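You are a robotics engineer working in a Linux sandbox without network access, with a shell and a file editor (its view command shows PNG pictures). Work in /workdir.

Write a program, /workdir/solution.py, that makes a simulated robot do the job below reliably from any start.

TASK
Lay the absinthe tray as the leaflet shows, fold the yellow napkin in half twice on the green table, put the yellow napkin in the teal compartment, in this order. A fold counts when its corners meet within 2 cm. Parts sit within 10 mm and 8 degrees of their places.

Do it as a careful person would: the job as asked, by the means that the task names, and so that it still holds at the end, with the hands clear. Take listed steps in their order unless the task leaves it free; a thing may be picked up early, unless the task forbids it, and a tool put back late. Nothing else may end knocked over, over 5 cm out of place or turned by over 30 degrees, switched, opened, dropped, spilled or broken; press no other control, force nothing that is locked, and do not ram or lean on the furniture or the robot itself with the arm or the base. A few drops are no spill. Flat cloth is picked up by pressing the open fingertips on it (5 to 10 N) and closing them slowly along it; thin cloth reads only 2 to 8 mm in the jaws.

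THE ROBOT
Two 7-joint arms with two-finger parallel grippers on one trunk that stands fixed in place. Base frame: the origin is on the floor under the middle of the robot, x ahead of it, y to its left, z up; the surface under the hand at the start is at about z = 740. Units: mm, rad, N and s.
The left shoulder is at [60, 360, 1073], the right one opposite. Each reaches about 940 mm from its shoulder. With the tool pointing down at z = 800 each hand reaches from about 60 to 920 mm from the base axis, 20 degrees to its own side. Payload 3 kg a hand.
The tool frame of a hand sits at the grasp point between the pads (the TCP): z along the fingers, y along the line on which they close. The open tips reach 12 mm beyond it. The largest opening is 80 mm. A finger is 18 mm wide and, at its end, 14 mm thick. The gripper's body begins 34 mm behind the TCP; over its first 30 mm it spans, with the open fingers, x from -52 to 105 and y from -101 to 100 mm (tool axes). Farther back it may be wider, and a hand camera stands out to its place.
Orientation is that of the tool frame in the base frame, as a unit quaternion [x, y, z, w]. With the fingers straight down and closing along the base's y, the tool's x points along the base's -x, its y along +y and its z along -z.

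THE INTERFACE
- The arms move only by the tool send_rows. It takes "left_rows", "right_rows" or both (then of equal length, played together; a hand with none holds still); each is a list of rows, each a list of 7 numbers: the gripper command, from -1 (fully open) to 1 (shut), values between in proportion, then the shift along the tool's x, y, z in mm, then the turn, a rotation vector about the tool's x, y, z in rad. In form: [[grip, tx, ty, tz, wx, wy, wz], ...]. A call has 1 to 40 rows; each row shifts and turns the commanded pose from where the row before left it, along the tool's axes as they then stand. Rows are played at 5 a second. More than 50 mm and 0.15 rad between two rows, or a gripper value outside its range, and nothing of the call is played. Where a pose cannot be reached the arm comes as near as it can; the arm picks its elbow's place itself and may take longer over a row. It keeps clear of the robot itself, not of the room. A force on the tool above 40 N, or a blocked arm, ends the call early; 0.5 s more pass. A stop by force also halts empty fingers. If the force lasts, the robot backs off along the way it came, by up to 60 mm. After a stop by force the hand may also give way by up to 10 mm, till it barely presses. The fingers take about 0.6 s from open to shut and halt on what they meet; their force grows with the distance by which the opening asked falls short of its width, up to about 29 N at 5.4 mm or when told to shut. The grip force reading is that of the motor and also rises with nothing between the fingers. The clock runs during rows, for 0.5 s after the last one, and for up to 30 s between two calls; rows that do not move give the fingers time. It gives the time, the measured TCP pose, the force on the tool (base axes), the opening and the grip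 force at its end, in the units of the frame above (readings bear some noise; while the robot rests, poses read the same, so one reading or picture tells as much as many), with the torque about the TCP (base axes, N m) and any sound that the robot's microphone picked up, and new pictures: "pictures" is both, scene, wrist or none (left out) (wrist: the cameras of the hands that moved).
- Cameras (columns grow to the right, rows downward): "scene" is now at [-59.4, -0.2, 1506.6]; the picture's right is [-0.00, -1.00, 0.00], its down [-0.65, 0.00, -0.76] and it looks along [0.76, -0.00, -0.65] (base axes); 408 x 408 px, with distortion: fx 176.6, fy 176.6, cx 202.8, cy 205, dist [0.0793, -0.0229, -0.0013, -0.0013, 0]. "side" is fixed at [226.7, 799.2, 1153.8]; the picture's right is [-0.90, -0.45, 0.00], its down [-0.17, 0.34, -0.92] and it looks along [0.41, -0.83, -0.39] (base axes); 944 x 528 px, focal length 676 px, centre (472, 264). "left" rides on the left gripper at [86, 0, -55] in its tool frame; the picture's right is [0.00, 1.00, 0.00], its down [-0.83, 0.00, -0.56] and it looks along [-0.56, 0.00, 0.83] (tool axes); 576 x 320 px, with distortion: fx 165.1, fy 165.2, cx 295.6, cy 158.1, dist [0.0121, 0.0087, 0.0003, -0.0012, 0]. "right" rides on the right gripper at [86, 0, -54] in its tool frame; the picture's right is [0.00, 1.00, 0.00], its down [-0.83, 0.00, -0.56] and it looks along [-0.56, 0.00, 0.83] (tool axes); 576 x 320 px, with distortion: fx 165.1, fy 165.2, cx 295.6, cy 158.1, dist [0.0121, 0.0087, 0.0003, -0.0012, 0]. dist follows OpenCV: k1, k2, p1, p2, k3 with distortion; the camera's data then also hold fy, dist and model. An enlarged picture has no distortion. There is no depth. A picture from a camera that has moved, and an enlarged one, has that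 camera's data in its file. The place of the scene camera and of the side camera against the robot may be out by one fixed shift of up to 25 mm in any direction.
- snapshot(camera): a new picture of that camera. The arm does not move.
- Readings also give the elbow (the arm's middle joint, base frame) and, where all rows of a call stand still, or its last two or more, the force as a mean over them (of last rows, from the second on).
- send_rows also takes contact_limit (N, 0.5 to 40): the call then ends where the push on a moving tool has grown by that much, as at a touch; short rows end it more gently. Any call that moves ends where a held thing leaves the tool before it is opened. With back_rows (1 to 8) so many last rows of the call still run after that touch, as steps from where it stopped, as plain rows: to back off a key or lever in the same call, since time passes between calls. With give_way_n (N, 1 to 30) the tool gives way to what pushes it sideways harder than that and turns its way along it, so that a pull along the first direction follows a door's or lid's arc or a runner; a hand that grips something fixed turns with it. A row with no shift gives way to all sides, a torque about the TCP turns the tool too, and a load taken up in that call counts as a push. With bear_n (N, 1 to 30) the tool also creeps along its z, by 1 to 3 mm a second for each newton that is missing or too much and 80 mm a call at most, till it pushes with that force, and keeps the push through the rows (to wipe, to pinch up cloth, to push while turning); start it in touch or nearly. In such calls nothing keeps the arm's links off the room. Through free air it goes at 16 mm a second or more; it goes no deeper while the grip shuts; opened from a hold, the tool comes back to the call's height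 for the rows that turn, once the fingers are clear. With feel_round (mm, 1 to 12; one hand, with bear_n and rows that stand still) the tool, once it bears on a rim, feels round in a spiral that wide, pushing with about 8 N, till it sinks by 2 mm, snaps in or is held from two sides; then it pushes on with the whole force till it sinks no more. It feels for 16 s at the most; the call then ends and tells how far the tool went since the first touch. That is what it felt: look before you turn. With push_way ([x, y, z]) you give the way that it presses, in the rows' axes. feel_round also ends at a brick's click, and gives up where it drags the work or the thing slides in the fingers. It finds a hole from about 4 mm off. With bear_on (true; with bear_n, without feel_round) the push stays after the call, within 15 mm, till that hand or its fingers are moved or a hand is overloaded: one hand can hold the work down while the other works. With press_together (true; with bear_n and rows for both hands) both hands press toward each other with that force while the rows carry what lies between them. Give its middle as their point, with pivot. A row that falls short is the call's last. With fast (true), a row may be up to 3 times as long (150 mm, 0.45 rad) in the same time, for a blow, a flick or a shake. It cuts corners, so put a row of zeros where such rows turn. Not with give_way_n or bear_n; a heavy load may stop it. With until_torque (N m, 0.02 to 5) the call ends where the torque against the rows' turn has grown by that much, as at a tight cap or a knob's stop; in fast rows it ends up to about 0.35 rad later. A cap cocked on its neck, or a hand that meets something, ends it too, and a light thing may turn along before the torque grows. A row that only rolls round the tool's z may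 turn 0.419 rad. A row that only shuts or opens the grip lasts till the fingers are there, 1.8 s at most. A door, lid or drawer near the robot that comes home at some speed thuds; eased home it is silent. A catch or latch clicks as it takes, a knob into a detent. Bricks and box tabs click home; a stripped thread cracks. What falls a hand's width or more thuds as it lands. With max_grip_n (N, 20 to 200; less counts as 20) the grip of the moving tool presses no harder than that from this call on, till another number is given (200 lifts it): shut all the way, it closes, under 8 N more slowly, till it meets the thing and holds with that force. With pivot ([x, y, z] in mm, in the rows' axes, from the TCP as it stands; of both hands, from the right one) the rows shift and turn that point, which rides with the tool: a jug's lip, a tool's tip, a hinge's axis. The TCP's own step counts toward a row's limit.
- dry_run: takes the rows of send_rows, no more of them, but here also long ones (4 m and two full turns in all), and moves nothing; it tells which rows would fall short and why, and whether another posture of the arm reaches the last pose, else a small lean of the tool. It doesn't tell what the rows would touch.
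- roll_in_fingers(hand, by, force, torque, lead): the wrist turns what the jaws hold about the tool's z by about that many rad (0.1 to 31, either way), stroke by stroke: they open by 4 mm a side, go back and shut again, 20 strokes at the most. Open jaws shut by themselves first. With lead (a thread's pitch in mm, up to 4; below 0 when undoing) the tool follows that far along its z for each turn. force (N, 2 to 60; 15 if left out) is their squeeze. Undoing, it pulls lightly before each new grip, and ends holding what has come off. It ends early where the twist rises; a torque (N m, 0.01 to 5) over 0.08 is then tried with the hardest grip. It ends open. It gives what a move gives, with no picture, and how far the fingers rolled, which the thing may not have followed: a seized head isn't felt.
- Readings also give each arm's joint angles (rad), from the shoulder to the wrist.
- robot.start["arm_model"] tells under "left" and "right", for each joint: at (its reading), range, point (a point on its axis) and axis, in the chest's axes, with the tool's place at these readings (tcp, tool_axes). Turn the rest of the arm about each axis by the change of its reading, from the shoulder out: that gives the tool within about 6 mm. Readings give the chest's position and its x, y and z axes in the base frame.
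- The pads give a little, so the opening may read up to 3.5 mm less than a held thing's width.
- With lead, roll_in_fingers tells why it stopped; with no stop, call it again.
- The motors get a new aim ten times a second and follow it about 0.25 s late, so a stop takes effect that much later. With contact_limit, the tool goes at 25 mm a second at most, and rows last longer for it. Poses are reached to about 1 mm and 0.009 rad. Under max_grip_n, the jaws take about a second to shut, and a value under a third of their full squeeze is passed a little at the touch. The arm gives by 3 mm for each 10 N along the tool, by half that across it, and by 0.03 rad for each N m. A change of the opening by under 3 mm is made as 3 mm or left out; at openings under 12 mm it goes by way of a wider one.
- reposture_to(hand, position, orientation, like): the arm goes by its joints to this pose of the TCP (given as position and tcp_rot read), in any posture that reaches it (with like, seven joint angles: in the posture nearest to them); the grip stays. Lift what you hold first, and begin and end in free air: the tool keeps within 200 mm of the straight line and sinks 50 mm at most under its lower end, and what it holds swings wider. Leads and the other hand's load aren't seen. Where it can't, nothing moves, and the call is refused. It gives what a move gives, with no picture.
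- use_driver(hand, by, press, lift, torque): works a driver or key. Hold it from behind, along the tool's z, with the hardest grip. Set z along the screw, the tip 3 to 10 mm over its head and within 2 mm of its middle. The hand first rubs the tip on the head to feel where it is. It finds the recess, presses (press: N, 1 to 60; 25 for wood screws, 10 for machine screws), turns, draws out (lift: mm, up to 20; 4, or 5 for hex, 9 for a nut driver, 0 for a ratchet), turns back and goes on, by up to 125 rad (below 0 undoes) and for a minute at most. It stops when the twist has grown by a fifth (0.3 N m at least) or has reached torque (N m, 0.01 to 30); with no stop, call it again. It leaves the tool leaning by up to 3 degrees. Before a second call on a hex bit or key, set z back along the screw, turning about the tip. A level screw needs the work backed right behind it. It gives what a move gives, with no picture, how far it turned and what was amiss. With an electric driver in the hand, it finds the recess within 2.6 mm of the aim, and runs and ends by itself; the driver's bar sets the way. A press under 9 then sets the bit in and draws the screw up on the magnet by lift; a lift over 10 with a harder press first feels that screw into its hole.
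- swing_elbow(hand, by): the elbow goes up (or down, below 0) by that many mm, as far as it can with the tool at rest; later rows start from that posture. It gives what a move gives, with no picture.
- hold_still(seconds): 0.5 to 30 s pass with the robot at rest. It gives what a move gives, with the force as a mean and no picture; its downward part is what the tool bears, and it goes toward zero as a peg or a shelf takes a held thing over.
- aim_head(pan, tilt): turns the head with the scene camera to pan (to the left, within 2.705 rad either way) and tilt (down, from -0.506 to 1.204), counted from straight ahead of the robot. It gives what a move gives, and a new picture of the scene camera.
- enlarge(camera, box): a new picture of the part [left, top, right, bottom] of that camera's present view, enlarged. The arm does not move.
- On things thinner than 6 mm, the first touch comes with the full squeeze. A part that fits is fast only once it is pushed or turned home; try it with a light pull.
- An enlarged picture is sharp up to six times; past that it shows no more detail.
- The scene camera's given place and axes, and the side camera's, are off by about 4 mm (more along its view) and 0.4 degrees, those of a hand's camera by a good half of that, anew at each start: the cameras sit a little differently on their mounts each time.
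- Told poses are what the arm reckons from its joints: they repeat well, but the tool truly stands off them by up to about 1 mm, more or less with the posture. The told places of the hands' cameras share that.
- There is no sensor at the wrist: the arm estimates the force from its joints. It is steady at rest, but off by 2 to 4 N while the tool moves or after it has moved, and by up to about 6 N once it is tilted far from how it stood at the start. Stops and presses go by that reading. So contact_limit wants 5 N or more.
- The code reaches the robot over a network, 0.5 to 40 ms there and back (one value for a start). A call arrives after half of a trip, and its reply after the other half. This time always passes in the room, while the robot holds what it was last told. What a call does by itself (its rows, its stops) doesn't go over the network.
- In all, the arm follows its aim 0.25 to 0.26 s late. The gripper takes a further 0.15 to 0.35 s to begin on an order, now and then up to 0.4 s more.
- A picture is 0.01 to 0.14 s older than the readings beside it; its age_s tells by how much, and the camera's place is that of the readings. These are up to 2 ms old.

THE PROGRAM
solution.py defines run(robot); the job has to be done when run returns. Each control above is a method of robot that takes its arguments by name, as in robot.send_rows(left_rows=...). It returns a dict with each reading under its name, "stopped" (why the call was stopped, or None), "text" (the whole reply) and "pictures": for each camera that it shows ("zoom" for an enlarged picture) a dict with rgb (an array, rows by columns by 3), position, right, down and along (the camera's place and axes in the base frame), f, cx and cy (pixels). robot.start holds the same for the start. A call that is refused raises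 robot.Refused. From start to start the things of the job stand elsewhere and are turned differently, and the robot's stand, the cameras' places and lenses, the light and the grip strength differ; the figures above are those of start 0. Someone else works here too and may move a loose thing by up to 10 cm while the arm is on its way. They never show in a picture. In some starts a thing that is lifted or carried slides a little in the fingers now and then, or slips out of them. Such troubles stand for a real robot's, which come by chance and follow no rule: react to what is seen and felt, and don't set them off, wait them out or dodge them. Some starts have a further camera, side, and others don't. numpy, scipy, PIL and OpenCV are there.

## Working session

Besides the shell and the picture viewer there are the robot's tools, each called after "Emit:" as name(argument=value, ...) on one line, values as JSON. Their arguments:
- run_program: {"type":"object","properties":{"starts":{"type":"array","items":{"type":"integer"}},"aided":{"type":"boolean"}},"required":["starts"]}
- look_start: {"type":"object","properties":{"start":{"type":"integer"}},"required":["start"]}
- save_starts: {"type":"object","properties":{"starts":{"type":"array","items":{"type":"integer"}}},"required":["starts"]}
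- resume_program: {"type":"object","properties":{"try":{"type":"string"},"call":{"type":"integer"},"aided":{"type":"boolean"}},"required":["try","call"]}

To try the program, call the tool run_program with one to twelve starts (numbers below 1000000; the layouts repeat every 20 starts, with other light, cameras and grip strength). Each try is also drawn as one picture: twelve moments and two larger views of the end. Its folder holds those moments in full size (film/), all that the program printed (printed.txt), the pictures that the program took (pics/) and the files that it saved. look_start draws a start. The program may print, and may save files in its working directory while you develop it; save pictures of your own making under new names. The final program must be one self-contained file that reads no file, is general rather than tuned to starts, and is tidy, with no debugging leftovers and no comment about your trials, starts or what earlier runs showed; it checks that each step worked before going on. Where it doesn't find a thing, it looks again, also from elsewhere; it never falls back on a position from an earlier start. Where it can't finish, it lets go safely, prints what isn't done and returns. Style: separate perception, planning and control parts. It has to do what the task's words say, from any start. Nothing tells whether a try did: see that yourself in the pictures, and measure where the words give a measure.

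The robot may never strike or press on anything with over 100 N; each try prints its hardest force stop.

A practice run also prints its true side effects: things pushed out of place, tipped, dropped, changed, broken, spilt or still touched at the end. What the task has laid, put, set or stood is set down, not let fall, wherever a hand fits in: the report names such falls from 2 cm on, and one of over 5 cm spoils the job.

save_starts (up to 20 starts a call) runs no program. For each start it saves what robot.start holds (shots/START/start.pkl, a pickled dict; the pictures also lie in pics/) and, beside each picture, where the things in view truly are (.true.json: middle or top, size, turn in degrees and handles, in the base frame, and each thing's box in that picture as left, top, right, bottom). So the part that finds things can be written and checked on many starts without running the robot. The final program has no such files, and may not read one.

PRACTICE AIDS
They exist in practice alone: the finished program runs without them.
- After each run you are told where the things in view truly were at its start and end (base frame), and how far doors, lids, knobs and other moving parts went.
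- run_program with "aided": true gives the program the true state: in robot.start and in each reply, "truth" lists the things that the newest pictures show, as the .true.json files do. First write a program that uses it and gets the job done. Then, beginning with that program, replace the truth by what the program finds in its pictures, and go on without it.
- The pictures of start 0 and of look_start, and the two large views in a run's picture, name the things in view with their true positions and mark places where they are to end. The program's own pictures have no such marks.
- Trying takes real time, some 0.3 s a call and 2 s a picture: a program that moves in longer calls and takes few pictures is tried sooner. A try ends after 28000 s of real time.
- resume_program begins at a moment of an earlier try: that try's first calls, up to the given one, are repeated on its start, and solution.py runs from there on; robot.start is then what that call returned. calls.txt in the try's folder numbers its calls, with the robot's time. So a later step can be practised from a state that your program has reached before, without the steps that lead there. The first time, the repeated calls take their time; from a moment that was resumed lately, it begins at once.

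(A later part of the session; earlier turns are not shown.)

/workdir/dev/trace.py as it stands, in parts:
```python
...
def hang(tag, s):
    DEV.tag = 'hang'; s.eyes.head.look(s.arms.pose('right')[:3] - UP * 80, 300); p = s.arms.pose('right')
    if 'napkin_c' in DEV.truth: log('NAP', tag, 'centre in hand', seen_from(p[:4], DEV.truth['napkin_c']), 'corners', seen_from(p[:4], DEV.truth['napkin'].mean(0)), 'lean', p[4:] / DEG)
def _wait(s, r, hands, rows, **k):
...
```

Emit:
run_program(starts=[426,427,428,429,430,431,432,433,434,435,436,437], aided=true)

```text
start 426: the program ran to its end; ended at 486 s after 252 calls; force stops 0; side effects: none; picture: runs/066_start426/film.png
truly, at the start (base frame, mm): walnut serving tray middle [735.0, -216.0, 751.0], turned 93.0 degrees; corked water carafe middle [835.0, 354.0, 794.0], turned -136.0 degrees; green-rimmed saucer middle [537.0, 326.0, 749.0], turned -85.0 degrees; absinthe glass middle [679.0, 325.0, 803.0], turned 152.0 degrees; slotted spoon middle [670.0, 492.0, 760.0], turned 158.0 degrees; sugar cube middle [779.0, 287.0, 748.0], turned -101.0 degrees; yellow napkin middle [688.0, 95.0, 740.0], its own corners [[524.0, 244.0, 741.0], [539.0, -59.0, 741.0], [843.0, -48.0, 741.0], [827.0, 254.0, 741.0]], 100% lying open; green table top [820.0, 100.0, 740.0], turned -90.0 degrees; teal compartment top [801.0, -212.0, 746.0], turned 93.0 degrees; spoon rest middle [687.0, 485.0, 749.0], turned -112.0 degrees
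truly, at the end (base frame, mm): walnut serving tray middle [735.0, -216.0, 751.0], turned 93.0 degrees; corked water carafe middle [630.0, -160.0, 800.0], turned -178.0 degrees; green-rimmed saucer middle [636.0, -259.0, 755.0], turned -8.0 degrees; absinthe glass middle [636.0, -259.0, 814.0], turned 155.0 degrees; slotted spoon middle [638.0, -286.0, 880.0], turned -86.0 degrees; sugar cube middle [636.0, -261.0, 888.0], turned -176.0 degrees; yellow napkin middle [624.0, 61.0, 744.0], its own corners [[527.0, 65.0, 741.0], [520.0, 58.0, 743.0], [523.0, 56.0, 742.0], [528.0, 54.0, 741.0]], 28% lying open; green table top [820.0, 100.0, 740.0], turned -90.0 degrees; teal compartment top [801.0, -212.0, 746.0], turned 93.0 degrees; spoon rest middle [687.0, 485.0, 749.0], turned -112.0 degrees; leaflet middle [1010.0, 135.0, 873.0], turned -90.0 degrees
Looking again: the right hand fell short
Looking again: the right hand fell short
Looking again: the right hand fell short
Looking again: the right hand fell short
Not done: putting the napkin in the teal compartment (given up after 4 tries)

start 427: the program ran to its end; ended at 394 s after 192 calls; force stops 0; side effects: none; picture: runs/066_start427/film.png
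truly, at the start (base frame, mm): walnut serving tray middle [583.0, -261.0, 751.0], turned -38.0 degrees; corked water carafe middle [751.0, 308.0, 794.0], turned -127.0 degrees; green-rimmed saucer middle [449.0, 334.0, 749.0], turned 87.0 degrees; absinthe glass middle [599.0, 298.0, 803.0], turned 3.0 degrees; slotted spoon middle [633.0, 493.0, 760.0], turned 153.0 degrees; sugar cube middle [726.0, 194.0, 748.0], turned 96.0 degrees; yellow napkin middle [566.0, 104.0, 740.0], its own corners [[403.0, 254.0, 741.0], [416.0, -48.0, 741.0], [720.0, -41.0, 741.0], [706.0, 262.0, 741.0]], 100% lying open; green table top [720.0, 100.0, 740.0], turned -90.0 degrees; teal compartment top [543.0, -313.0, 746.0], turned -38.0 degrees; spoon rest middle [650.0, 484.0, 749.0], turned -117.0 degrees; leaflet middle [954.0, 15.0, 873.0], turned -91.0 degrees
truly, at the end (base frame, mm): walnut serving tray middle [583.0, -261.0, 751.0], turned -38.0 degrees; corked water carafe middle [694.0, -221.0, 800.0], turned -150.0 degrees; green-rimmed saucer middle [613.0, -155.0, 755.0], turned -13.0 degrees; absinthe glass middle [614.0, -157.0, 814.0], turned -35.0 degrees; slotted spoon middle [594.0, -142.0, 880.0], turned 142.0 degrees; sugar cube middle [613.0, -157.0, 888.0], turned 52.0 degrees; yellow napkin middle [529.0, -310.0, 749.0], its own corners [[546.0, -219.0, 758.0], [533.0, -222.0, 758.0], [528.0, -222.0, 758.0], [533.0, -219.0, 751.0]], 28% lying open; green table top [720.0, 100.0, 740.0], turned -90.0 degrees; teal compartment top [543.0, -313.0, 746.0], turned -38.0 degrees; spoon rest middle [650.0, 484.0, 749.0], turned -117.0 degrees

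start 428: the program ran to its end; ended at 540 s after 259 calls; force stops 0; side effects: none; picture: runs/066_start428/film.png
truly, at the start (base frame, mm): walnut serving tray middle [672.0, -429.0, 751.0], turned -85.0 degrees; corked water carafe middle [768.0, 220.0, 794.0], turned 40.0 degrees; green-rimmed saucer middle [542.0, 170.0, 749.0], turned -91.0 degrees; absinthe glass middle [613.0, 420.0, 803.0], turned -74.0 degrees; slotted spoon middle [651.0, 325.0, 760.0], turned 180.0 degrees; sugar cube middle [566.0, 251.0, 748.0], turned 2.0 degrees; yellow napkin middle [650.0, -15.0, 740.0], its own corners [[490.0, 137.0, 741.0], [499.0, -164.0, 741.0], [802.0, -160.0, 741.0], [790.0, 142.0, 741.0]], 100% lying open; green table top [820.0, -50.0, 740.0], turned -90.0 degrees; teal compartment top [606.0, -435.0, 746.0], turned -85.0 degrees; spoon rest middle [670.0, 325.0, 749.0], turned -90.0 degrees
truly, at the end (base frame, mm): walnut serving tray middle [672.0, -429.0, 751.0], turned -85.0 degrees; corked water carafe middle [781.0, -482.0, 800.0], turned -30.0 degrees; green-rimmed saucer middle [774.0, -383.0, 755.0], turned -145.0 degrees; absinthe glass middle [778.0, -382.0, 814.0], turned -145.0 degrees; slotted spoon middle [778.0, -357.0, 880.0], turned 94.0 degrees; sugar cube middle [780.0, -383.0, 888.0], turned -86.0 degrees; yellow napkin middle [615.0, -421.0, 750.0], its own corners [[696.0, -364.0, 747.0], [676.0, -355.0, 750.0], [673.0, -353.0, 748.0], [680.0, -355.0, 747.0]], 28% lying open; green table top [820.0, -50.0, 740.0], turned -90.0 degrees; teal compartment top [606.0, -435.0, 746.0], turned -85.0 degrees
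Looking again: stopped in row 3 (right hand): the held thing left the tool; the commanded pose is now the measured one

start 429: the program ran to its end; ended at 487 s after 228 calls; force stops 0; side effects: none; picture: runs/066_start429/film.png
truly, at the start (base frame, mm): walnut serving tray middle [630.0, -337.0, 751.0], turned 90.0 degrees; corked water carafe middle [709.0, 185.0, 794.0], turned -177.0 degrees; green-rimmed saucer middle [546.0, 192.0, 749.0], turned -92.0 degrees; absinthe glass middle [867.0, 294.0, 803.0], turned 91.0 degrees; slotted spoon middle [633.0, 335.0, 760.0], turned -171.0 degrees; sugar cube middle [735.0, 13.0, 748.0], turned -12.0 degrees; yellow napkin middle [566.0, -46.0, 740.0], its own corners [[403.0, 104.0, 741.0], [416.0, -198.0, 741.0], [720.0, -191.0, 741.0], [706.0, 112.0, 741.0]], 100% lying open; green table top [720.0, -50.0, 740.0], turned -90.0 degrees; teal compartment top [696.0, -337.0, 746.0], turned 90.0 degrees; spoon rest middle [652.0, 338.0, 749.0], turned -81.0 degrees
truly, at the end (base frame, mm): walnut serving tray middle [630.0, -337.0, 751.0], turned 90.0 degrees; corked water carafe middle [527.0, -274.0, 800.0], turned 138.0 degrees; green-rimmed saucer middle [526.0, -375.0, 755.0], turned -102.0 degrees; absinthe glass middle [526.0, -374.0, 814.0], turned 76.0 degrees; slotted spoon middle [528.0, -401.0, 880.0], turned -90.0 degrees; sugar cube middle [529.0, -376.0, 888.0], turned 1.0 degrees; yellow napkin middle [703.0, -337.0, 749.0], its own corners [[642.0, -269.0, 747.0], [632.0, -280.0, 749.0], [636.0, -286.0, 749.0], [639.0, -276.0, 747.0]], 27% lying open; green table top [720.0, -50.0, 740.0], turned -90.0 degrees; teal compartment top [696.0, -337.0, 746.0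], turned 90.0 degrees; leaflet middle [957.0, -159.0, 873.0], turned -89.0 degrees
Looking again: stopped in row 5 (right hand): the held thing left the tool; the commanded pose is now the measured one

start 430: the program ran to its end; ended at 494 s after 238 calls; force stops 0; side effects: none; picture: runs/066_start430/film.png
truly, at the start (base frame, mm): walnut serving tray middle [535.0, -536.0, 751.0], turned -81.0 degrees; corked water carafe middle [564.0, 114.0, 794.0], turned 178.0 degrees; green-rimmed saucer middle [383.0, 170.0, 749.0], turned -88.0 degrees; absinthe glass middle [759.0, 249.0, 803.0], turned 40.0 degrees; slotted spoon middle [479.0, 314.0, 760.0], turned -152.0 degrees; sugar cube middle [498.0, 101.0, 748.0], turned -33.0 degrees; yellow napkin middle [476.0, -106.0, 740.0], its own corners [[315.0, 47.0, 741.0], [324.0, -256.0, 741.0], [627.0, -253.0, 741.0], [619.0, 50.0, 741.0]], 100% lying open; green table top [620.0, -100.0, 740.0], turned -90.0 degrees; teal compartment top [470.0, -546.0, 746.0], turned -81.0 degrees; leaflet middle [771.0, -124.0, 873.0], turned -88.0 degrees; spoon rest middle [496.0, 323.0, 749.0], turned -62.0 degrees
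truly, at the end (base frame, mm): walnut serving tray middle [535.0, -536.0, 751.0], turned -81.0 degrees; corked water carafe middle [646.0, -581.0, 800.0], turned 112.0 degrees; green-rimmed saucer middle [629.0, -477.0, 755.0], turned -168.0 degrees; absinthe glass middle [630.0, -479.0, 814.0], turned -9.0 degrees; slotted spoon middle [628.0, -454.0, 880.0], turned 99.0 degrees; sugar cube middle [631.0, -479.0, 888.0], turned -82.0 degrees; yellow napkin middle [454.0, -577.0, 755.0], its own corners [[536.0, -564.0, 747.0], [547.0, -507.0, 749.0], [529.0, -483.0, 747.0], [464.0, -558.0, 749.0]], 31% lying open; green table top [620.0, -100.0, 740.0], turned -90.0 degrees; teal compartment top [470.0, -546.0, 746.0], turned -81.0 degrees; spoon rest middle [496.0, 323.0, 749.0], turned -62.0 degrees
Not done: putting the napkin in the teal compartment (the napkin is not seen lying within the compartment)

start 431: the program ran to its end; ended at 580 s after 287 calls; force stops 0; side effects: none; picture: runs/066_start431/film.png
truly, at the start (base frame, mm): walnut serving tray middle [773.0, -477.0, 751.0], turned -77.0 degrees; corked water carafe middle [876.0, 352.0, 794.0], turned -53.0 degrees; green-rimmed saucer middle [600.0, 179.0, 749.0], turned -96.0 degrees; absinthe glass middle [862.0, 211.0, 803.0], turned 103.0 degrees; slotted spoon middle [656.0, 335.0, 760.0], turned -159.0 degrees; sugar cube middle [871.0, -65.0, 748.0], turned -76.0 degrees; yellow napkin middle [666.0, -46.0, 740.0], its own corners [[503.0, 104.0, 741.0], [516.0, -198.0, 741.0], [820.0, -191.0, 741.0], [806.0, 112.0, 741.0]], 100% lying open; green table top [820.0, -50.0, 740.0], turned -90.0 degrees; teal compartment top [709.0, -491.0, 746.0], turned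 -77.0 degrees
truly, at the end (base frame, mm): walnut serving tray middle [773.0, -477.0, 751.0], turned -77.0 degrees; corked water carafe middle [890.0, -515.0, 800.0], turned -158.0 degrees; green-rimmed saucer middle [863.0, -415.0, 755.0], turned -143.0 degrees; absinthe glass middle [866.0, -417.0, 814.0], turned -9.0 degrees; slotted spoon middle [860.0, -391.0, 880.0], turned 103.0 degrees; sugar cube middle [864.0, -416.0, 888.0], turned -168.0 degrees; yellow napkin middle [706.0, -486.0, 749.0], its own corners [[770.0, -418.0, 757.0], [759.0, -411.0, 756.0], [757.0, -411.0, 755.0], [760.0, -412.0, 750.0]], 28% lying open; green table top [820.0, -50.0, 740.0], turned -90.0 degrees; teal compartment top [709.0, -491.0, 746.0], turned -77.0 degrees
Looking again: stopped in row 7 (right hand): the held thing left the tool; the commanded pose is now the measured one
Looking again: stopped in row 7 (right hand): the held thing left the tool; the commanded pose is now the measured one

start 432: the program ran to its end; ended at 556 s after 269 calls; force stops 0; side effects: none; picture: runs/066_start432/film.png
truly, at the start (base frame, mm): walnut serving tray middle [486.0, -429.0, 751.0], turned 130.0 degrees; corked water carafe middle [352.0, 402.0, 794.0], turned -109.0 degrees; green-rimmed saucer middle [345.0, 202.0, 749.0], turned -92.0 degrees; absinthe glass middle [468.0, 235.0, 803.0], turned 92.0 degrees; slotted spoon middle [536.0, 337.0, 760.0], turned 177.0 degrees; sugar cube middle [481.0, 42.0, 749.0], turned -70.0 degrees; yellow napkin middle [466.0, -46.0, 740.0], its own corners [[303.0, 104.0, 741.0], [316.0, -198.0, 741.0], [620.0, -191.0, 741.0], [606.0, 112.0, 741.0]], 100% lying open; green table top [620.0,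 -50.0, 740.0], turned -90.0 degrees; teal compartment top [536.0, -387.0, 746.0], turned 130.0 degrees; leaflet middle [779.0, 69.0, 873.0], turned -85.0 degrees; spoon rest middle [555.0, 336.0, 749.0], turned -93.0 degrees
truly, at the end (base frame, mm): walnut serving tray middle [486.0, -429.0, 751.0], turned 130.0 degrees; corked water carafe middle [367.0, -449.0, 800.0], turned -39.0 degrees; green-rimmed saucer middle [433.0, -529.0, 755.0], turned 21.0 degrees; absinthe glass middle [432.0, -528.0, 814.0], turned 13.0 degrees; slotted spoon middle [449.0, -548.0, 880.0], turned -50.0 degrees; sugar cube middle [431.0, -529.0, 888.0], turned -140.0 degrees; yellow napkin middle [536.0, -367.0, 760.0], its own corners [[535.0, -457.0, 747.0], [547.0, -466.0, 748.0], [567.0, -462.0, 751.0], [569.0, -372.0, 747.0]], 25% lying open; green table top [620.0, -50.0, 740.0], turned -90.0 degrees; teal compartment top [536.0, -387.0, 746.0], turned 130.0 degrees; spoon rest middle [555.0, 336.0, 749.0], turned -93.0 degrees
Looking again: stopped in row 5 (right hand): the held thing left the tool; the commanded pose is now the measured one

start 433: the program ran to its end; ended at 655 s after 312 calls; force stops 0; side effects: none; picture: runs/066_start433/film.png
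truly, at the start (base frame, mm): walnut serving tray middle [673.0, -414.0, 751.0], turned 65.0 degrees; corked water carafe middle [788.0, 158.0, 794.0], turned 119.0 degrees; green-rimmed saucer middle [435.0, 242.0, 749.0], turned -26.0 degrees; absinthe glass middle [577.0, 214.0, 803.0], turned -5.0 degrees; slotted spoon middle [567.0, 368.0, 760.0], turned 180.0 degrees; sugar cube middle [719.0, 437.0, 748.0], turned -84.0 degrees; yellow napkin middle [543.0, -3.0, 740.0], its own corners [[371.0, 137.0, 741.0], [403.0, -164.0, 741.0], [705.0, -138.0, 741.0], [673.0, 163.0, 741.0]], 100% lying open; green table top [720.0, 0.0, 740.0], turned -90.0 degrees; teal compartment top [733.0, -443.0, 746.0], turned 65.0 degrees; spoon rest middle [586.0, 368.0, 749.0], turned -90.0 degrees; leaflet middle [958.0, 4.0, 873.0], turned -93.0 degrees
truly, at the end (base frame, mm): walnut serving tray middle [673.0, -414.0, 751.0], turned 65.0 degrees; corked water carafe middle [609.0, -313.0, 800.0], turned 123.0 degrees; green-rimmed saucer middle [567.0, -403.0, 755.0], turned 26.0 degrees; absinthe glass middle [564.0, -405.0, 814.0], turned -74.0 degrees; slotted spoon middle [554.0, -430.0, 880.0], turned -116.0 degrees; sugar cube middle [565.0, -405.0, 888.0], turned 154.0 degrees; yellow napkin middle [731.0, -426.0, 752.0], its own corners [[669.0, -473.0, 747.0], [645.0, -477.0, 747.0], [645.0, -483.0, 747.0], [669.0, -482.0, 747.0]], 28% lying open; green table top [720.0, 0.0, 740.0], turned -90.0 degrees; teal compartment top [733.0, -443.0, 746.0], turned 65.0 degrees; spoon rest middle [586.0, 368.0, 749.0], turned -90.0 degrees
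Looking again: stopped in row 5 (right hand): the held thing left the tool; the commanded pose is now the measured one
Looking again: stopped in row 5 (right hand): the held thing left the tool; the commanded pose is now the measured one
Looking again: stopped in row 6 (right hand): the held thing left the tool; the commanded pose is now the measured one

start 434: the program ran to its end; ended at 520 s after 240 calls; force stops 0; side effects: none; picture: runs/066_start434/film.png
truly, at the start (base frame, mm): walnut serving tray middle [670.0, -493.0, 751.0], turned 170.0 degrees; corked water carafe middle [777.0, 153.0, 794.0], turned 41.0 degrees; green-rimmed saucer middle [512.0, 159.0, 749.0], turned -90.0 degrees; absinthe glass middle [660.0, 154.0, 803.0], turned 139.0 degrees; slotted spoon middle [608.0, 261.0, 760.0], turned -177.0 degrees; sugar cube middle [758.0, 344.0, 748.0], turned 115.0 degrees; yellow napkin middle [604.0, -77.0, 740.0], its own corners [[454.0, 86.0, 741.0], [442.0, -216.0, 741.0], [745.0, -234.0, 741.0], [757.0, 68.0, 741.0]], 100% lying open; green table top [770.0, -100.0, 740.0], turned -90.0 degrees; teal compartment top [681.0, -428.0, 746.0], turned 170.0 degrees
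truly, at the end (base frame, mm): walnut serving tray middle [670.0, -493.0, 751.0], turned 170.0 degrees; corked water carafe middle [593.0, -585.0, 800.0], turned 61.0 degrees; green-rimmed saucer middle [689.0, -605.0, 755.0], turned -40.0 degrees; absinthe glass middle [690.0, -604.0, 814.0], turned 69.0 degrees; slotted spoon middle [715.0, -608.0, 880.0], turned -9.0 degrees; sugar cube middle [692.0, -602.0, 888.0], turned -10.0 degrees; yellow napkin middle [683.0, -429.0, 749.0], its own corners [[610.0, -491.0, 747.0], [606.0, -486.0, 747.0], [630.0, -503.0, 748.0], [619.0, -498.0, 747.0]], 27% lying open; green table top [770.0, -100.0, 740.0], turned -90.0 degrees; teal compartment top [681.0, -428.0, 746.0], turned 170.0 degrees; leaflet middle [944.0, -132.0, 873.0], turned -91.0 degrees

start 435: the program ran to its end; ended at 458 s after 210 calls; force stops 0; side effects: none; picture: runs/066_start435/film.png
truly, at the start (base frame, mm): walnut serving tray middle [714.0, -431.0, 751.0], turned -134.0 degrees; corked water carafe middle [783.0, 160.0, 794.0], turned -89.0 degrees; green-rimmed saucer middle [554.0, 225.0, 749.0], turned -180.0 degrees; absinthe glass middle [689.0, 156.0, 803.0], turned -100.0 degrees; slotted spoon middle [689.0, 345.0, 760.0], turned -165.0 degrees; sugar cube middle [807.0, 54.0, 749.0], turned -4.0 degrees; yellow napkin middle [666.0, -46.0, 740.0], its own corners [[503.0, 104.0, 741.0], [516.0, -198.0, 741.0], [820.0, -191.0, 741.0], [806.0, 112.0, 741.0]], 100% lying open; green table top [820.0, -50.0, 740.0], turned -90.0 degrees; teal compartment top [666.0, -385.0, 746.0], turned -134.0 degrees; spoon rest middle [708.0, 350.0, 749.0], turned -75.0 degrees; leaflet middle [965.0, 36.0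, 873.0], turned -93.0 degrees
truly, at the end (base frame, mm): walnut serving tray middle [714.0, -431.0, 751.0], turned -134.0 degrees; corked water carafe middle [745.0, -547.0, 800.0], turned -58.0 degrees; green-rimmed saucer middle [814.0, -474.0, 755.0], turned 136.0 degrees; absinthe glass middle [816.0, -473.0, 814.0], turned -114.0 degrees; slotted spoon middle [834.0, -454.0, 880.0], turned 46.0 degrees; sugar cube middle [817.0, -473.0, 888.0], turned -44.0 degrees; yellow napkin middle [670.0, -398.0, 750.0], its own corners [[759.0, -392.0, 750.0], [763.0, -376.0, 754.0], [760.0, -380.0, 752.0], [757.0, -381.0, 748.0]], 27% lying open; green table top [820.0, -50.0, 740.0], turned -90.0 degrees; teal compartment top [666.0, -385.0, 746.0], turned -134.0 degrees

start 436: the program ran to its end; ended at 452 s after 226 calls; force stops 0; side effects: none; picture: runs/066_start436/film.png
truly, at the start (base frame, mm): walnut serving tray middle [512.0, -321.0, 751.0], turned -108.0 degrees; corked water carafe middle [667.0, 34.0, 794.0], turned -122.0 degrees; green-rimmed saucer middle [380.0, 251.0, 749.0], turned -102.0 degrees; absinthe glass middle [553.0, 250.0, 803.0], turned -118.0 degrees; slotted spoon middle [449.0, 366.0, 760.0], turned 177.0 degrees; sugar cube middle [411.0, 94.0, 749.0], turned 61.0 degrees; yellow napkin middle [466.0, 4.0, 740.0], its own corners [[303.0, 154.0, 741.0], [316.0, -148.0, 741.0], [620.0, -141.0, 741.0], [606.0, 162.0, 741.0]], 100% lying open; green table top [620.0, 0.0, 740.0], turned -90.0 degrees; teal compartment top [449.0, -300.0, 746.0], turned -108.0 degrees; spoon rest middle [468.0, 365.0, 749.0], turned -93.0 degrees; leaflet middle [853.0, 12.0, 873.0], turned -89.0 degrees
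truly, at the end (base frame, mm): walnut serving tray middle [512.0, -321.0, 751.0], turned -108.0 degrees; corked water carafe middle [592.0, -410.0, 800.0], turned -154.0 degrees; green-rimmed saucer middle [623.0, -316.0, 755.0], turned 167.0 degrees; absinthe glass middle [622.0, -314.0, 814.0], turned -165.0 degrees; slotted spoon middle [629.0, -292.0, 880.0], turned 73.0 degrees; sugar cube middle [622.0, -315.0, 888.0], turned 73.0 degrees; yellow napkin middle [456.0, -293.0, 753.0], its own corners [[491.0, -208.0, 747.0], [400.0, -198.0, 747.0], [407.0, -211.0, 747.0], [417.0, -248.0, 746.0]], 32% lying open; green table top [620.0, 0.0, 740.0], turned -90.0 degrees; teal compartment top [449.0, -300.0, 746.0], turned -108.0 degrees; spoon rest middle [468.0, 365.0, 749.0], turned -93.0 degrees
Looking again: stopped in row 4 (right hand): the held thing left the tool; the commanded pose is now the measured one

start 437: the program ran to its end; ended at 489 s after 256 calls; force stops 0; side effects: none; picture: runs/066_start437/film.png
truly, at the start (base frame, mm): walnut serving tray middle [659.0, -206.0, 751.0], turned 76.0 degrees; corked water carafe middle [815.0, 295.0, 794.0], turned 42.0 degrees; green-rimmed saucer middle [527.0, 340.0, 749.0], turned -93.0 degrees; absinthe glass middle [705.0, 350.0, 803.0], turned -93.0 degrees; slotted spoon middle [706.0, 505.0, 760.0], turned 152.0 degrees; sugar cube middle [613.0, 305.0, 748.0], turned -152.0 degrees; yellow napkin middle [616.0, 104.0, 740.0], its own corners [[453.0, 254.0, 741.0], [466.0, -48.0, 741.0], [770.0, -41.0, 741.0], [756.0, 262.0, 741.0]], 100% lying open; green table top [770.0, 100.0, 740.0], turned -90.0 degrees; teal compartment top [723.0, -222.0, 746.0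], turned 76.0 degrees; spoon rest middle [723.0, 497.0, 749.0], turned -118.0 degrees
truly, at the end (base frame, mm): walnut serving tray middle [659.0, -206.0, 751.0], turned 76.0 degrees; corked water carafe middle [575.0, -123.0, 800.0], turned -62.0 degrees; green-rimmed saucer middle [551.0, -220.0, 755.0], turned -156.0 degrees; absinthe glass middle [551.0, -220.0, 814.0], turned -137.0 degrees; slotted spoon middle [544.0, -245.0, 880.0], turned -104.0 degrees; sugar cube middle [549.0, -222.0, 888.0], turned 166.0 degrees; yellow napkin middle [581.0, 118.0, 747.0], its own corners [[483.0, 115.0, 741.0], [478.0, 108.0, 743.0], [483.0, 101.0, 742.0], [486.0, 108.0, 741.0]], 27% lying open; green table top [770.0, 100.0, 740.0], turned -90.0 degrees; teal compartment top [723.0, -222.0, 746.0], turned 76.0 degrees; leaflet middle [985.0, 176.0, 873.0], turned -93.0 degrees; spoon rest middle [723.0, 497.0, 749.0], turned -118.0 degrees
Looking again: the right hand fell short
Looking again: the right hand fell short
Looking again: the right hand fell short
Looking again: the right hand fell short
Not done: putting the napkin in the teal compartment (given up after 4 tries)
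```

```bash
cd /workdir; for s in runs/066*; do echo == $s $(grep VARIANT $s/log.txt); grep -E 'NAP (strip|took|pinch|tips|over|clamp|diag|hanging|end|lies)|short|LANE' $s/log.txt | grep -v -E 'tips.*x-F -|PRINT' | cut -c1-150 | sed 's/NAP //; s/centre in hand//' | awk '/took|pinch/{printf "%s %s %s | ", $1,$2,$3; next} {print}' | head -24; done
```

```text
== runs/066_start426 VARIANT [-6, -6] 30 #0
LANE F 461.95 [665.9,80.] cpu 0.2 #131
pinch 2.30 2.30 | strip -43.48 [[-1,153],[5,145],[-1,-153],[-3,-150]] #145
took left 3.20 | took right 2.80 | pinch 3.20 2.80 | LANE F 461.95 [659.9,100.] cpu 0.1 #162
tips S 11.0 [[6,3],[-1,-6],[-3,-1],[-3,4]] seen 0.2 n 2 x-F 44 #165
  STOP right None [-1.5,-0.7,32.4] [742.6,65.2,793.9,0.,0.,-0.] [0.6,1.4,-0.,0.4,0.1,1.3,0.5] ['right hand out of reach, approached as far as the arm 
  STOP right None [-1.6,-1.,42.1] [742.8,65.7,803.6,0.,0.,0.] [0.5,1.4,0.1,0.5,-0.2,1.2,0.6] ['right hand out of reach, approached as far as the arm c
  STOP right None [-0.2,-1.2,42.4] [744.4,65.1,803.9,0.,0.,-0.] [0.6,1.4,0.,0.4,-0.,1.3,0.5] ['right hand out of reach, approached as far as the arm c
  STOP right None [-1.4,-1.4,42.4] [743.5,65.,803.9,0.,0.,-0.] [0.5,1.4,0.2,0.5,-0.2,1.3,0.6] ['right hand out of reach, approached as far as the arm 
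== runs/066_start427 VARIANT [-6, -3] 38 #0
LANE F 367.16 [611.2,100.] cpu 0.3 #124
pinch 2.10 2.10 | strip -43.23 [[0,152],[5,142],[2,-155],[-2,-151]] #140
took left 2.80 | took right 2.80 | pinch 2.80 2.80 | LANE F 367.16 [565.2,200.] cpu 0.2 #157
tips S 18.2 [[7,7],[1,-3],[-5,-6],[-3,1]] seen 12.6 n 3 x-F 75 #160
tips S 18.2 [[7,7],[2,-3],[-5,-6],[-4,1]] seen 13.2 n 4 x-F 73 #170
over S 17.2 [[8,7],[1,-3],[-5,-5],[-5,1]] hang 37 Ferr -0.29 #177
clamp True 5.20 lean 32 F [3.4,1.5,3.2] #181
diagonal -5.7 off 0.9 #181
hanging  [-7.6,0.1,-77.2] corners [1.7,-0.4,18.] lean [0.,-0.1] #186
hanging  [-7.6,0.1,-77.2] corners [1.7,-0.4,18.] lean [0.,-0.1] #187
end S 18.2 [[6,9],[-2,-1],[-3,-6],[0,-2]] True centre [-12.4,-5.9,3.] t 394.30 #192
lies centre [4.6,12.9,3.] corners [92.7,-4.,10.2] way 97 #192
== runs/066_start428 VARIANT [-9, -9] 30 #0
LANE F 463.39 [667.4,-20.] cpu 0.2 #185
pinch 2.20 2.20 | strip -42.90 [[-2,152],[5,145],[0,-154],[-2,-151]] #199
took left 5.00 | took right 2.50 | pinch 4.50 2.50 | LANE F 463.39 [661.4,60.] cpu 0.2 #216
tips S 23.8 [[9,11],[-1,-5],[-4,-9],[-3,2]] seen 15.0 n 3 x-F 59 #219
tips S 23.1 [[8,11],[-1,-4],[-4,-9],[-3,2]] seen 15.5 n 3 x-F 58 #222
tips S 21.9 [[7,11],[-1,-4],[-4,-8],[-3,1]] seen 13.5 n 4 x-F 58 #226
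tips S 21.6 [[8,10],[-1,-4],[-4,-8],[-4,1]] seen 14.5 n 3 x-F 55 #237
over S 22.4 [[8,11],[0,-4],[-4,-8],[-4,1]] hang 44 Ferr 0.83 #244
clamp True 5.00 lean 32 F [-0.2,-0.5,2.7] #248
diagonal -5.0 off -1.5 #248
hanging  [-8.,-0.3,-68.6] corners [0.1,0.4,23.9] lean [-0.1,0.3] #253
hanging  [-8.,-0.3,-68.6] corners [0.1,0.4,23.9] lean [-0.1,0.3] #254
end S 25.5 [[7,15],[-2,-1],[-4,-8],[-2,-5]] True centre [-12.9,9.9,4.] t 540.10 #259
lies centre [16.2,2.1,4.] corners [108.,-7.3,2.] way 50 #259
== runs/066_start429 VARIANT [-6, -3] 38 #0
LANE F 370.56 [574.6,-20.] cpu 0.2 #160
pinch 2.00 2.00 | strip -43.63 [[-3,151],[5,145],[-1,-155],[-3,-152]] #176
took left 3.20 | took right 2.60 | pinch 3.20 2.60 | LANE F 370.56 [568.6,60.] cpu 0.2 #193
tips S 16.3 [[6,6],[2,-1],[-3,-7],[-5,2]] seen 12.7 n 4 x-F 87 #196
tips S 17.2 [[7,6],[3,-1],[-4,-8],[-6,3]] seen 13.2 n 3 x-F 85 #207
over S 17.1 [[6,6],[3,-1],[-4,-7],[-5,3]] hang 27 Ferr -1.08 #212
clamp True 2.90 lean 32 F [1.6,0.,4.9] #216
diagonal -3.1 off -0.4 #216
hanging  [2.4,-1.6,-88.2] corners [-2.,0.,5.5] lean [0.,-0.1] #221
hanging  [2.4,-1.6,-88.2] corners [-2.,0.,5.5] lean [0.,-0.1] #222
end S 18.1 [[5,8],[2,2],[-2,-8],[-5,-2]] True centre [0.,-7.,3.] t 486.80 #228
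lies centre [-4.9,-4.9,3.] corners [83.4,-0.4,2.] way 135 #228
== runs/066_start430 VARIANT [-9, -9] 38 #0
LANE F 270.23 [474.2,-80.] cpu 0.3 #131
pinch 2.60 2.20 | strip -42.84 [[-1,154],[3,144],[1,-153],[-4,-149]] #146
took left 2.90 | took right 7.40 | pinch 2.90 2.20 | LANE F 270.23 [508.2,40.] cpu 0.3 #163
tips S 34.5 [[-2,-3],[-2,-13],[-11,-1],[15,17]] seen 30.1 n 4 x-F 98 #166
tips S 46.5 [[-2,-10],[-3,-19],[-11,5],[16,23]] seen 32.7 n 3 x-F 90 #171
tips S 46.5 [[-2,-11],[-3,-18],[-11,5],[16,24]] seen 33.1 n 3 x-F 91 #176
tips S 46.1 [[-2,-11],[-4,-18],[-11,5],[17,24]] seen 32.2 n 3 x-F 90 #181
tips S 46.1 [[-2,-12],[-3,-17],[-12,5],[17,24]] seen 32.7 n 4 x-F 91 #186
tips S 46.1 [[-2,-9],[-3,-19],[-11,5],[16,23]] seen 33.2 n 3 x-F 90 #190
tips S 44.8 [[-2,-9],[-3,-18],[-11,4],[16,23]] seen 32.7 n 3 x-F 91 #195
tips S 47.0 [[-3,-9],[-4,-19],[-11,5],[17,23]] seen 33.7 n 3 x-F 90 #200
tips S 48.8 [[-3,-10],[-4,-20],[-10,6],[17,24]] seen 32.9 n 3 x-F 88 #213
over S 47.9 [[-2,-10],[-4,-19],[-11,6],[17,24]] hang 27 Ferr -0.45 #220
clamp True 6.40 lean 22 F [1.6,0.6,2.7] #226
diagonal 5.9 off 4.6 #226
hanging  [4.2,29.3,-150.8] corners [25.5,65.2,-116.8] lean [-0.2,0.2] #232
hanging  [4.2,29.3,-150.8] corners [25.5,65.2,-116.8] lean [-0.2,0.2] #233
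end S 99.3 [[33,22],[37,-50],[-46,4],[-25,25]] False centre [27.8,-20.4,9.] t 494.30 #238
lies centre [-34.1,-5.2,9.] corners [43.7,-29.,2.] way 54 #238
== runs/066_start431 VARIANT [-6, -6] 30 #0
LANE F 469.05 [673.,-20.] cpu 0.1 #218
pinch 2.20 2.20 | strip -43.15 [[-1,152],[6,145],[4,-156],[-2,-150]] #233
took left 2.90 | took right 3.20 | pinch 2.90 3.20 | LANE F 469.05 [667.,40.] cpu 0.1 #250
tips S 13.0 [[6,5],[2,-3],[-4,-4],[-4,2]] seen 11.3 n 3 x-F 65 #253
tips S 13.0 [[6,5],[1,-3],[-3,-4],[-4,1]] seen 11.4 n 3 x-F 63 #265
over S 13.2 [[6,5],[1,-3],[-4,-4],[-4,1]] hang 38 Ferr -1.10 #272
clamp True 3.20 lean 32 F [-0.9,0.2,4.8] #276
diagonal -0.6 off -0.6 #276
hanging  [-1.2,-1.4,-75.4] corners [-0.9,-0.6,20.6] lean [-0.,-0.1] #281
hanging  [-1.2,-1.4,-75.4] corners [-0.9,-0.6,20.6] lean [-0.,-0.1] #282
end S 14.9 [[6,8],[-1,-1],[-3,-4],[-2,-2]] True centre [-6.3,-1.3,3.] t 580.30 #287
lies centre [3.5,5.4,3.] corners [94.9,-3.,8.5] way 58 #287
== runs/066_start432 VARIANT [-9, -9] 38 #0
  STOP right None [1.,-10.8,3.6] [353.2,389.9,975.6,1.3,0.2,-0.] [0.9,0.9,0.5,1.,-0.4,1.1,0.1] ['right hand out of reach, approached as far as the arm
LANE F 268.90 [472.9,-80.] cpu 0.3 #148
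pinch 2.40 2.20 | strip -42.86 [[-2,153],[4,146],[0,-154],[-2,-151]] #163
took left 13.60 | took right 7.50 | pinch 2.90 2.00 | LANE F 268.90 [506.9,40.] cpu 0.4 #180
tips S 78.0 [[42,23],[-1,-20],[-28,-11],[-12,7]] seen 23.5 n 3 x-F 95 #183
tips S 44.7 [[10,7],[17,-22],[-23,-1],[-3,16]] seen 26.4 n 3 x-F 96 #189
tips S 48.7 [[9,5],[20,-21],[-24,0],[-5,16]] seen 25.6 n 4 x-F 97 #194
tips S 49.8 [[10,9],[21,-21],[-26,-3],[-6,15]] seen 28.1 n 3 x-F 97 #199
tips S 49.7 [[8,2],[19,-22],[-24,2],[-3,19]] seen 28.2 n 3 x-F 98 #205
tips S 49.7 [[10,4],[19,-22],[-25,0],[-4,18]] seen 27.2 n 3 x-F 96 #210
tips S 51.3 [[9,4],[20,-22],[-26,0],[-3,17]] seen 27.7 n 3 x-F 98 #215
tips S 47.4 [[12,2],[17,-20],[-25,2],[-3,16]] seen 25.0 n 3 x-F 96 #220
tips S 49.3 [[13,4],[18,-20],[-26,2],[-4,14]] seen 25.0 n 3 x-F 94 #233
over S 49.8 [[14,5],[18,-21],[-26,1],[-5,15]] hang 35 Ferr -0.68 #240
  STOP right None [-24.6,0.6,-159.7] [262.4,-12.7,745.4,1.6,-0.,0.4] [0.9,0.4,0.1,2.5,-1.6,0.4,1.] ["right hand out of reach, approached as far as the
clamp False 79.40 lean 22 F [1.4,-1.,0.2] #247
over S 45.1 [[14,6],[17,-18],[-22,-1],[-9,12]] hang 39 Ferr -0.41 #252
  STOP right None [-6.6,0.2,-10.8] [254.4,7.6,747.1,1.6,-0.,0.4] [0.7,0.5,0.3,2.5,-1.6,0.5,1.] ["right hand out of reach, approached as far as the arm
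clamp True 2.90 lean 23 F [-0.3,-6.1,26.2] #258
diagonal -4.3 off -4.6 #258
hanging  [-0.1,1.6,-82.5] corners [-4.3,16.3,-12.8] lean [0.,-0.] #263
hanging  [-0.1,1.6,-82.5] corners [-4.3,16.3,-13.] lean [0.,-0.] #264
end S 96.5 [[8,25],[22,-65],[-22,13],[-7,27]] True centre [15.4,-12.2,14.] t 555.60 #269
lies centre [-19.5,-2.3,14.] corners [50.9,22.5,2.2] way -95 #269
== runs/066_start433 VARIANT [-6, -3] 30 #0
LANE F 368.05 [572.1,-20.] cpu 0.2 #237
pinch 2.50 2.20 | strip -42.91 [[-1,153],[5,146],[1,-154],[-2,-149]] #251
took left 3.60 | took right 2.00 | pinch 3.50 1.90 | LANE F 368.05 [566.1,60.] cpu 0.2 #276
tips S 31.2 [[8,-12],[-1,-16],[-4,13],[-3,15]] seen 0.2 n 2 x-F 61 #279
tips S 30.6 [[9,-12],[-1,-16],[-5,14],[-3,14]] seen 1.2 n 2 x-F 59 #290
over S 30.8 [[8,-12],[-2,-16],[-4,13],[-2,14]] hang 36 Ferr -0.25 #297
clamp True 3.50 lean 33 F [3.4,-3.5,3.6] #301
diagonal 9.3 off -5.0 #301
hanging  [7.7,-4.6,-82.7] corners [-3.5,2.,9.] lean [-3.1,7.2] #306
hanging  [7.7,-4.6,-82.7] corners [-3.5,2.,9.] lean [-3.1,7.2] #307
end S 26.0 [[8,-11],[-1,-12],[-6,11],[0,12]] True centre [13.6,8.4,6.] t 655.30 #312
lies centre [-3.7,-15.6,6.] corners [83.8,8.7,1.] way -160 #312
== runs/066_start434 VARIANT [-9, -9] 30 #0
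LANE F 415.32 [619.3,-60.] cpu 0.1 #145
pinch 2.30 2.10 | strip -43.02 [[-3,153],[3,145],[1,-155],[-4,-151]] #159
took left 2.90 | took right 3.00 | pinch 2.90 3.00 | LANE F 415.32 [613.3,60.] cpu 0.1 #177
tips S 32.8 [[5,6],[-6,-6],[-8,-14],[9,14]] seen 34.8 n 5 x-F 56 #180
tips S 32.3 [[4,3],[-5,-5],[-9,-12],[10,14]] seen 33.5 n 9 x-F 56 #183
tips S 32.2 [[4,2],[-5,-6],[-9,-11],[11,15]] seen 34.3 n 8 x-F 56 #187
tips S 33.3 [[4,3],[-5,-6],[-9,-12],[10,15]] seen 34.3 n 8 x-F 55 #191
tips S 32.1 [[4,3],[-4,-5],[-10,-11],[10,13]] seen 34.2 n 8 x-F 56 #195
tips S 32.2 [[4,2],[-4,-4],[-10,-11],[10,14]] seen 33.3 n 7 x-F 55 #199
tips S 33.3 [[4,3],[-4,-3],[-9,-13],[10,14]] seen 34.4 n 4 x-F 55 #203
tips S 33.3 [[4,3],[-3,-4],[-10,-13],[9,14]] seen 32.8 n 4 x-F 56 #207
tips S 33.3 [[5,3],[-3,-4],[-11,-13],[9,14]] seen 33.3 n 5 x-F 55 #219
over S 33.4 [[5,3],[-3,-3],[-11,-13],[9,14]] hang 38 Ferr -0.72 #226
clamp True 4.80 lean 32 F [2.6,-0.9,3.2] #230
diagonal 7.8 off -15.4 #230
hanging  [-3.1,-1.3,-73.8] corners [-14.1,0.8,21.] lean [0.,-0.2] #234
hanging  [-3.1,-1.3,-73.8] corners [-14.1,0.8,21.] lean [0.,-0.2] #235
end S 29.4 [[3,6],[-3,-3],[-8,-14],[8,10]] True centre [-1.7,0.7,3.] t 520.30 #240
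lies centre [-0.7,1.7,3.] corners [91.6,17.1,1.2] way -145 #240
== runs/066_start435 VARIANT [-6, -6] 38 #0
LANE F 462.45 [666.4,-20.] cpu 0.1 #144
pinch 2.30 2.30 | strip -43.20 [[-2,153],[4,145],[0,-154],[-3,-150]] #158
took left 3.30 | took right 3.00 | pinch 3.30 3.00 | LANE F 462.45 [660.4,60.] cpu 0.2 #175
tips S 11.6 [[7,3],[2,-5],[-4,0],[-5,3]] seen 0.5 n 3 x-F 39 #178
tips S 12.2 [[7,3],[2,-6],[-4,0],[-5,3]] seen 0.5 n 3 x-F 35 #189
over S 12.4 [[7,2],[2,-6],[-4,0],[-5,3]] hang 44 Ferr -0.91 #196
clamp True 5.60 lean 32 F [2.5,-0.4,3.3] #200
diagonal 6.4 off 0.7 #200
hanging  [9.8,-0.2,-73.6] corners [2.,-0.,20.6] lean [-0.2,-0.3] #204
hanging  [9.8,-0.2,-73.6] corners [2.,-0.,20.6] lean [-0.2,-0.3] #205
end S 17.0 [[8,5],[1,-3],[-2,-1],[-7,-1]] True centre [6.8,11.4,4.] t 458.50 #210
lies centre [3.3,-12.9,4.] corners [93.3,1.3,5.] way 1 #210
== runs/066_start436 VARIANT [-6, -6] 38 #0
LANE F 268.81 [552.8,-20.] cpu 0.2 #136
pinch 2.20 2.10 | strip -43.39 [[-1,151],[6,142],[2,-154],[-2,-152]] #151
took left 3.20 | took right 2.00 | pinch 3.10 2.00 | LANE F 268.81 [546.8,80.] cpu 0.2 #176
tips S 39.0 [[5,-6],[12,-18],[-8,9],[-10,15]] seen 0.8 n 2 x-F 140 #179
tips S 43.1 [[5,-7],[13,-20],[-7,10],[-11,16]] seen 0.0 n 2 x-F 141 #190
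over S 42.2 [[6,-7],[12,-19],[-7,10],[-10,16]] hang 35 Ferr -0.46 #198
  STOP right None [-21.9,-1.1,-160.6] [265.,7.9,744.5,1.6,-0.,0.4] [0.9,0.5,0.1,2.5,-1.6,0.4,1.] ["right hand out of reach, approached as far as the a
clamp False 80.00 lean 22 F [1.4,0.4,0.5] #205
over S 48.8 [[3,-12],[13,-22],[-6,14],[-11,19]] hang 39 Ferr -0.84 #210
  STOP right None [-6.9,0.5,-11.1] [253.6,11.3,746.8,1.6,-0.,0.4] [1.,0.4,0.1,2.5,-1.5,0.3,1.] ["right hand out of reach, approached as far as the arm
clamp True 5.20 lean 23 F [2.6,1.3,18.2] #216
diagonal 8.4 off -1.9 #216
hanging  [9.8,0.5,-83.7] corners [18.1,23.8,-49.] lean [-0.1,-0.] #220
hanging  [9.8,0.5,-83.7] corners [18.2,24.,-49.] lean [-0.1,-0.] #221
end S 91.5 [[53,34],[3,-34],[-22,-5],[-34,4]] True centre [-9.3,4.1,7.] t 451.60 #226
lies centre [3.7,-9.5,7.] corners [84.5,-20.,0.8] way 117 #226
== runs/066_start437 VARIANT [-6, -3] 30 #0
LANE F 414.32 [658.3,100.] cpu 0.2 #136
pinch 1.90 1.90 | strip -43.46 [[-1,152],[5,144],[1,-153],[-2,-151]] #150
took left 3.70 | took right 2.80 | pinch 3.40 2.80 | LANE F 414.32 [612.3,160.] cpu 0.1 #167
tips S 15.0 [[6,4],[2,-3],[-5,-5],[-3,3]] seen 2.0 n 2 x-F 53 #170
  STOP right None [-1.3,-0.4,32.5] [699.,128.1,794.,0.1,0.,-0.] [0.7,1.4,-0.,0.4,0.1,1.3,0.6] ['right hand out of reach, approached as far as the arm 
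  STOP right None [-1.4,-1.7,41.6] [699.7,127.3,803.1,0.1,-0.,0.] [0.6,1.4,0.1,0.5,-0.1,1.3,0.6] ['right hand out of reach, approached as far as the a
  STOP right None [-0.1,-1.6,42.3] [701.8,126.4,803.8,0.1,0.,-0.] [0.6,1.4,0.1,0.6,-0.1,1.2,0.6] ['right hand out of reach, approached as far as the a
  STOP right None [-1.9,-1.5,32.1] [700.3,126.2,793.6,0.1,0.,-0.] [0.6,1.4,0.2,0.5,-0.2,1.2,0.6] ['right hand out of reach, approached as far as the a
```

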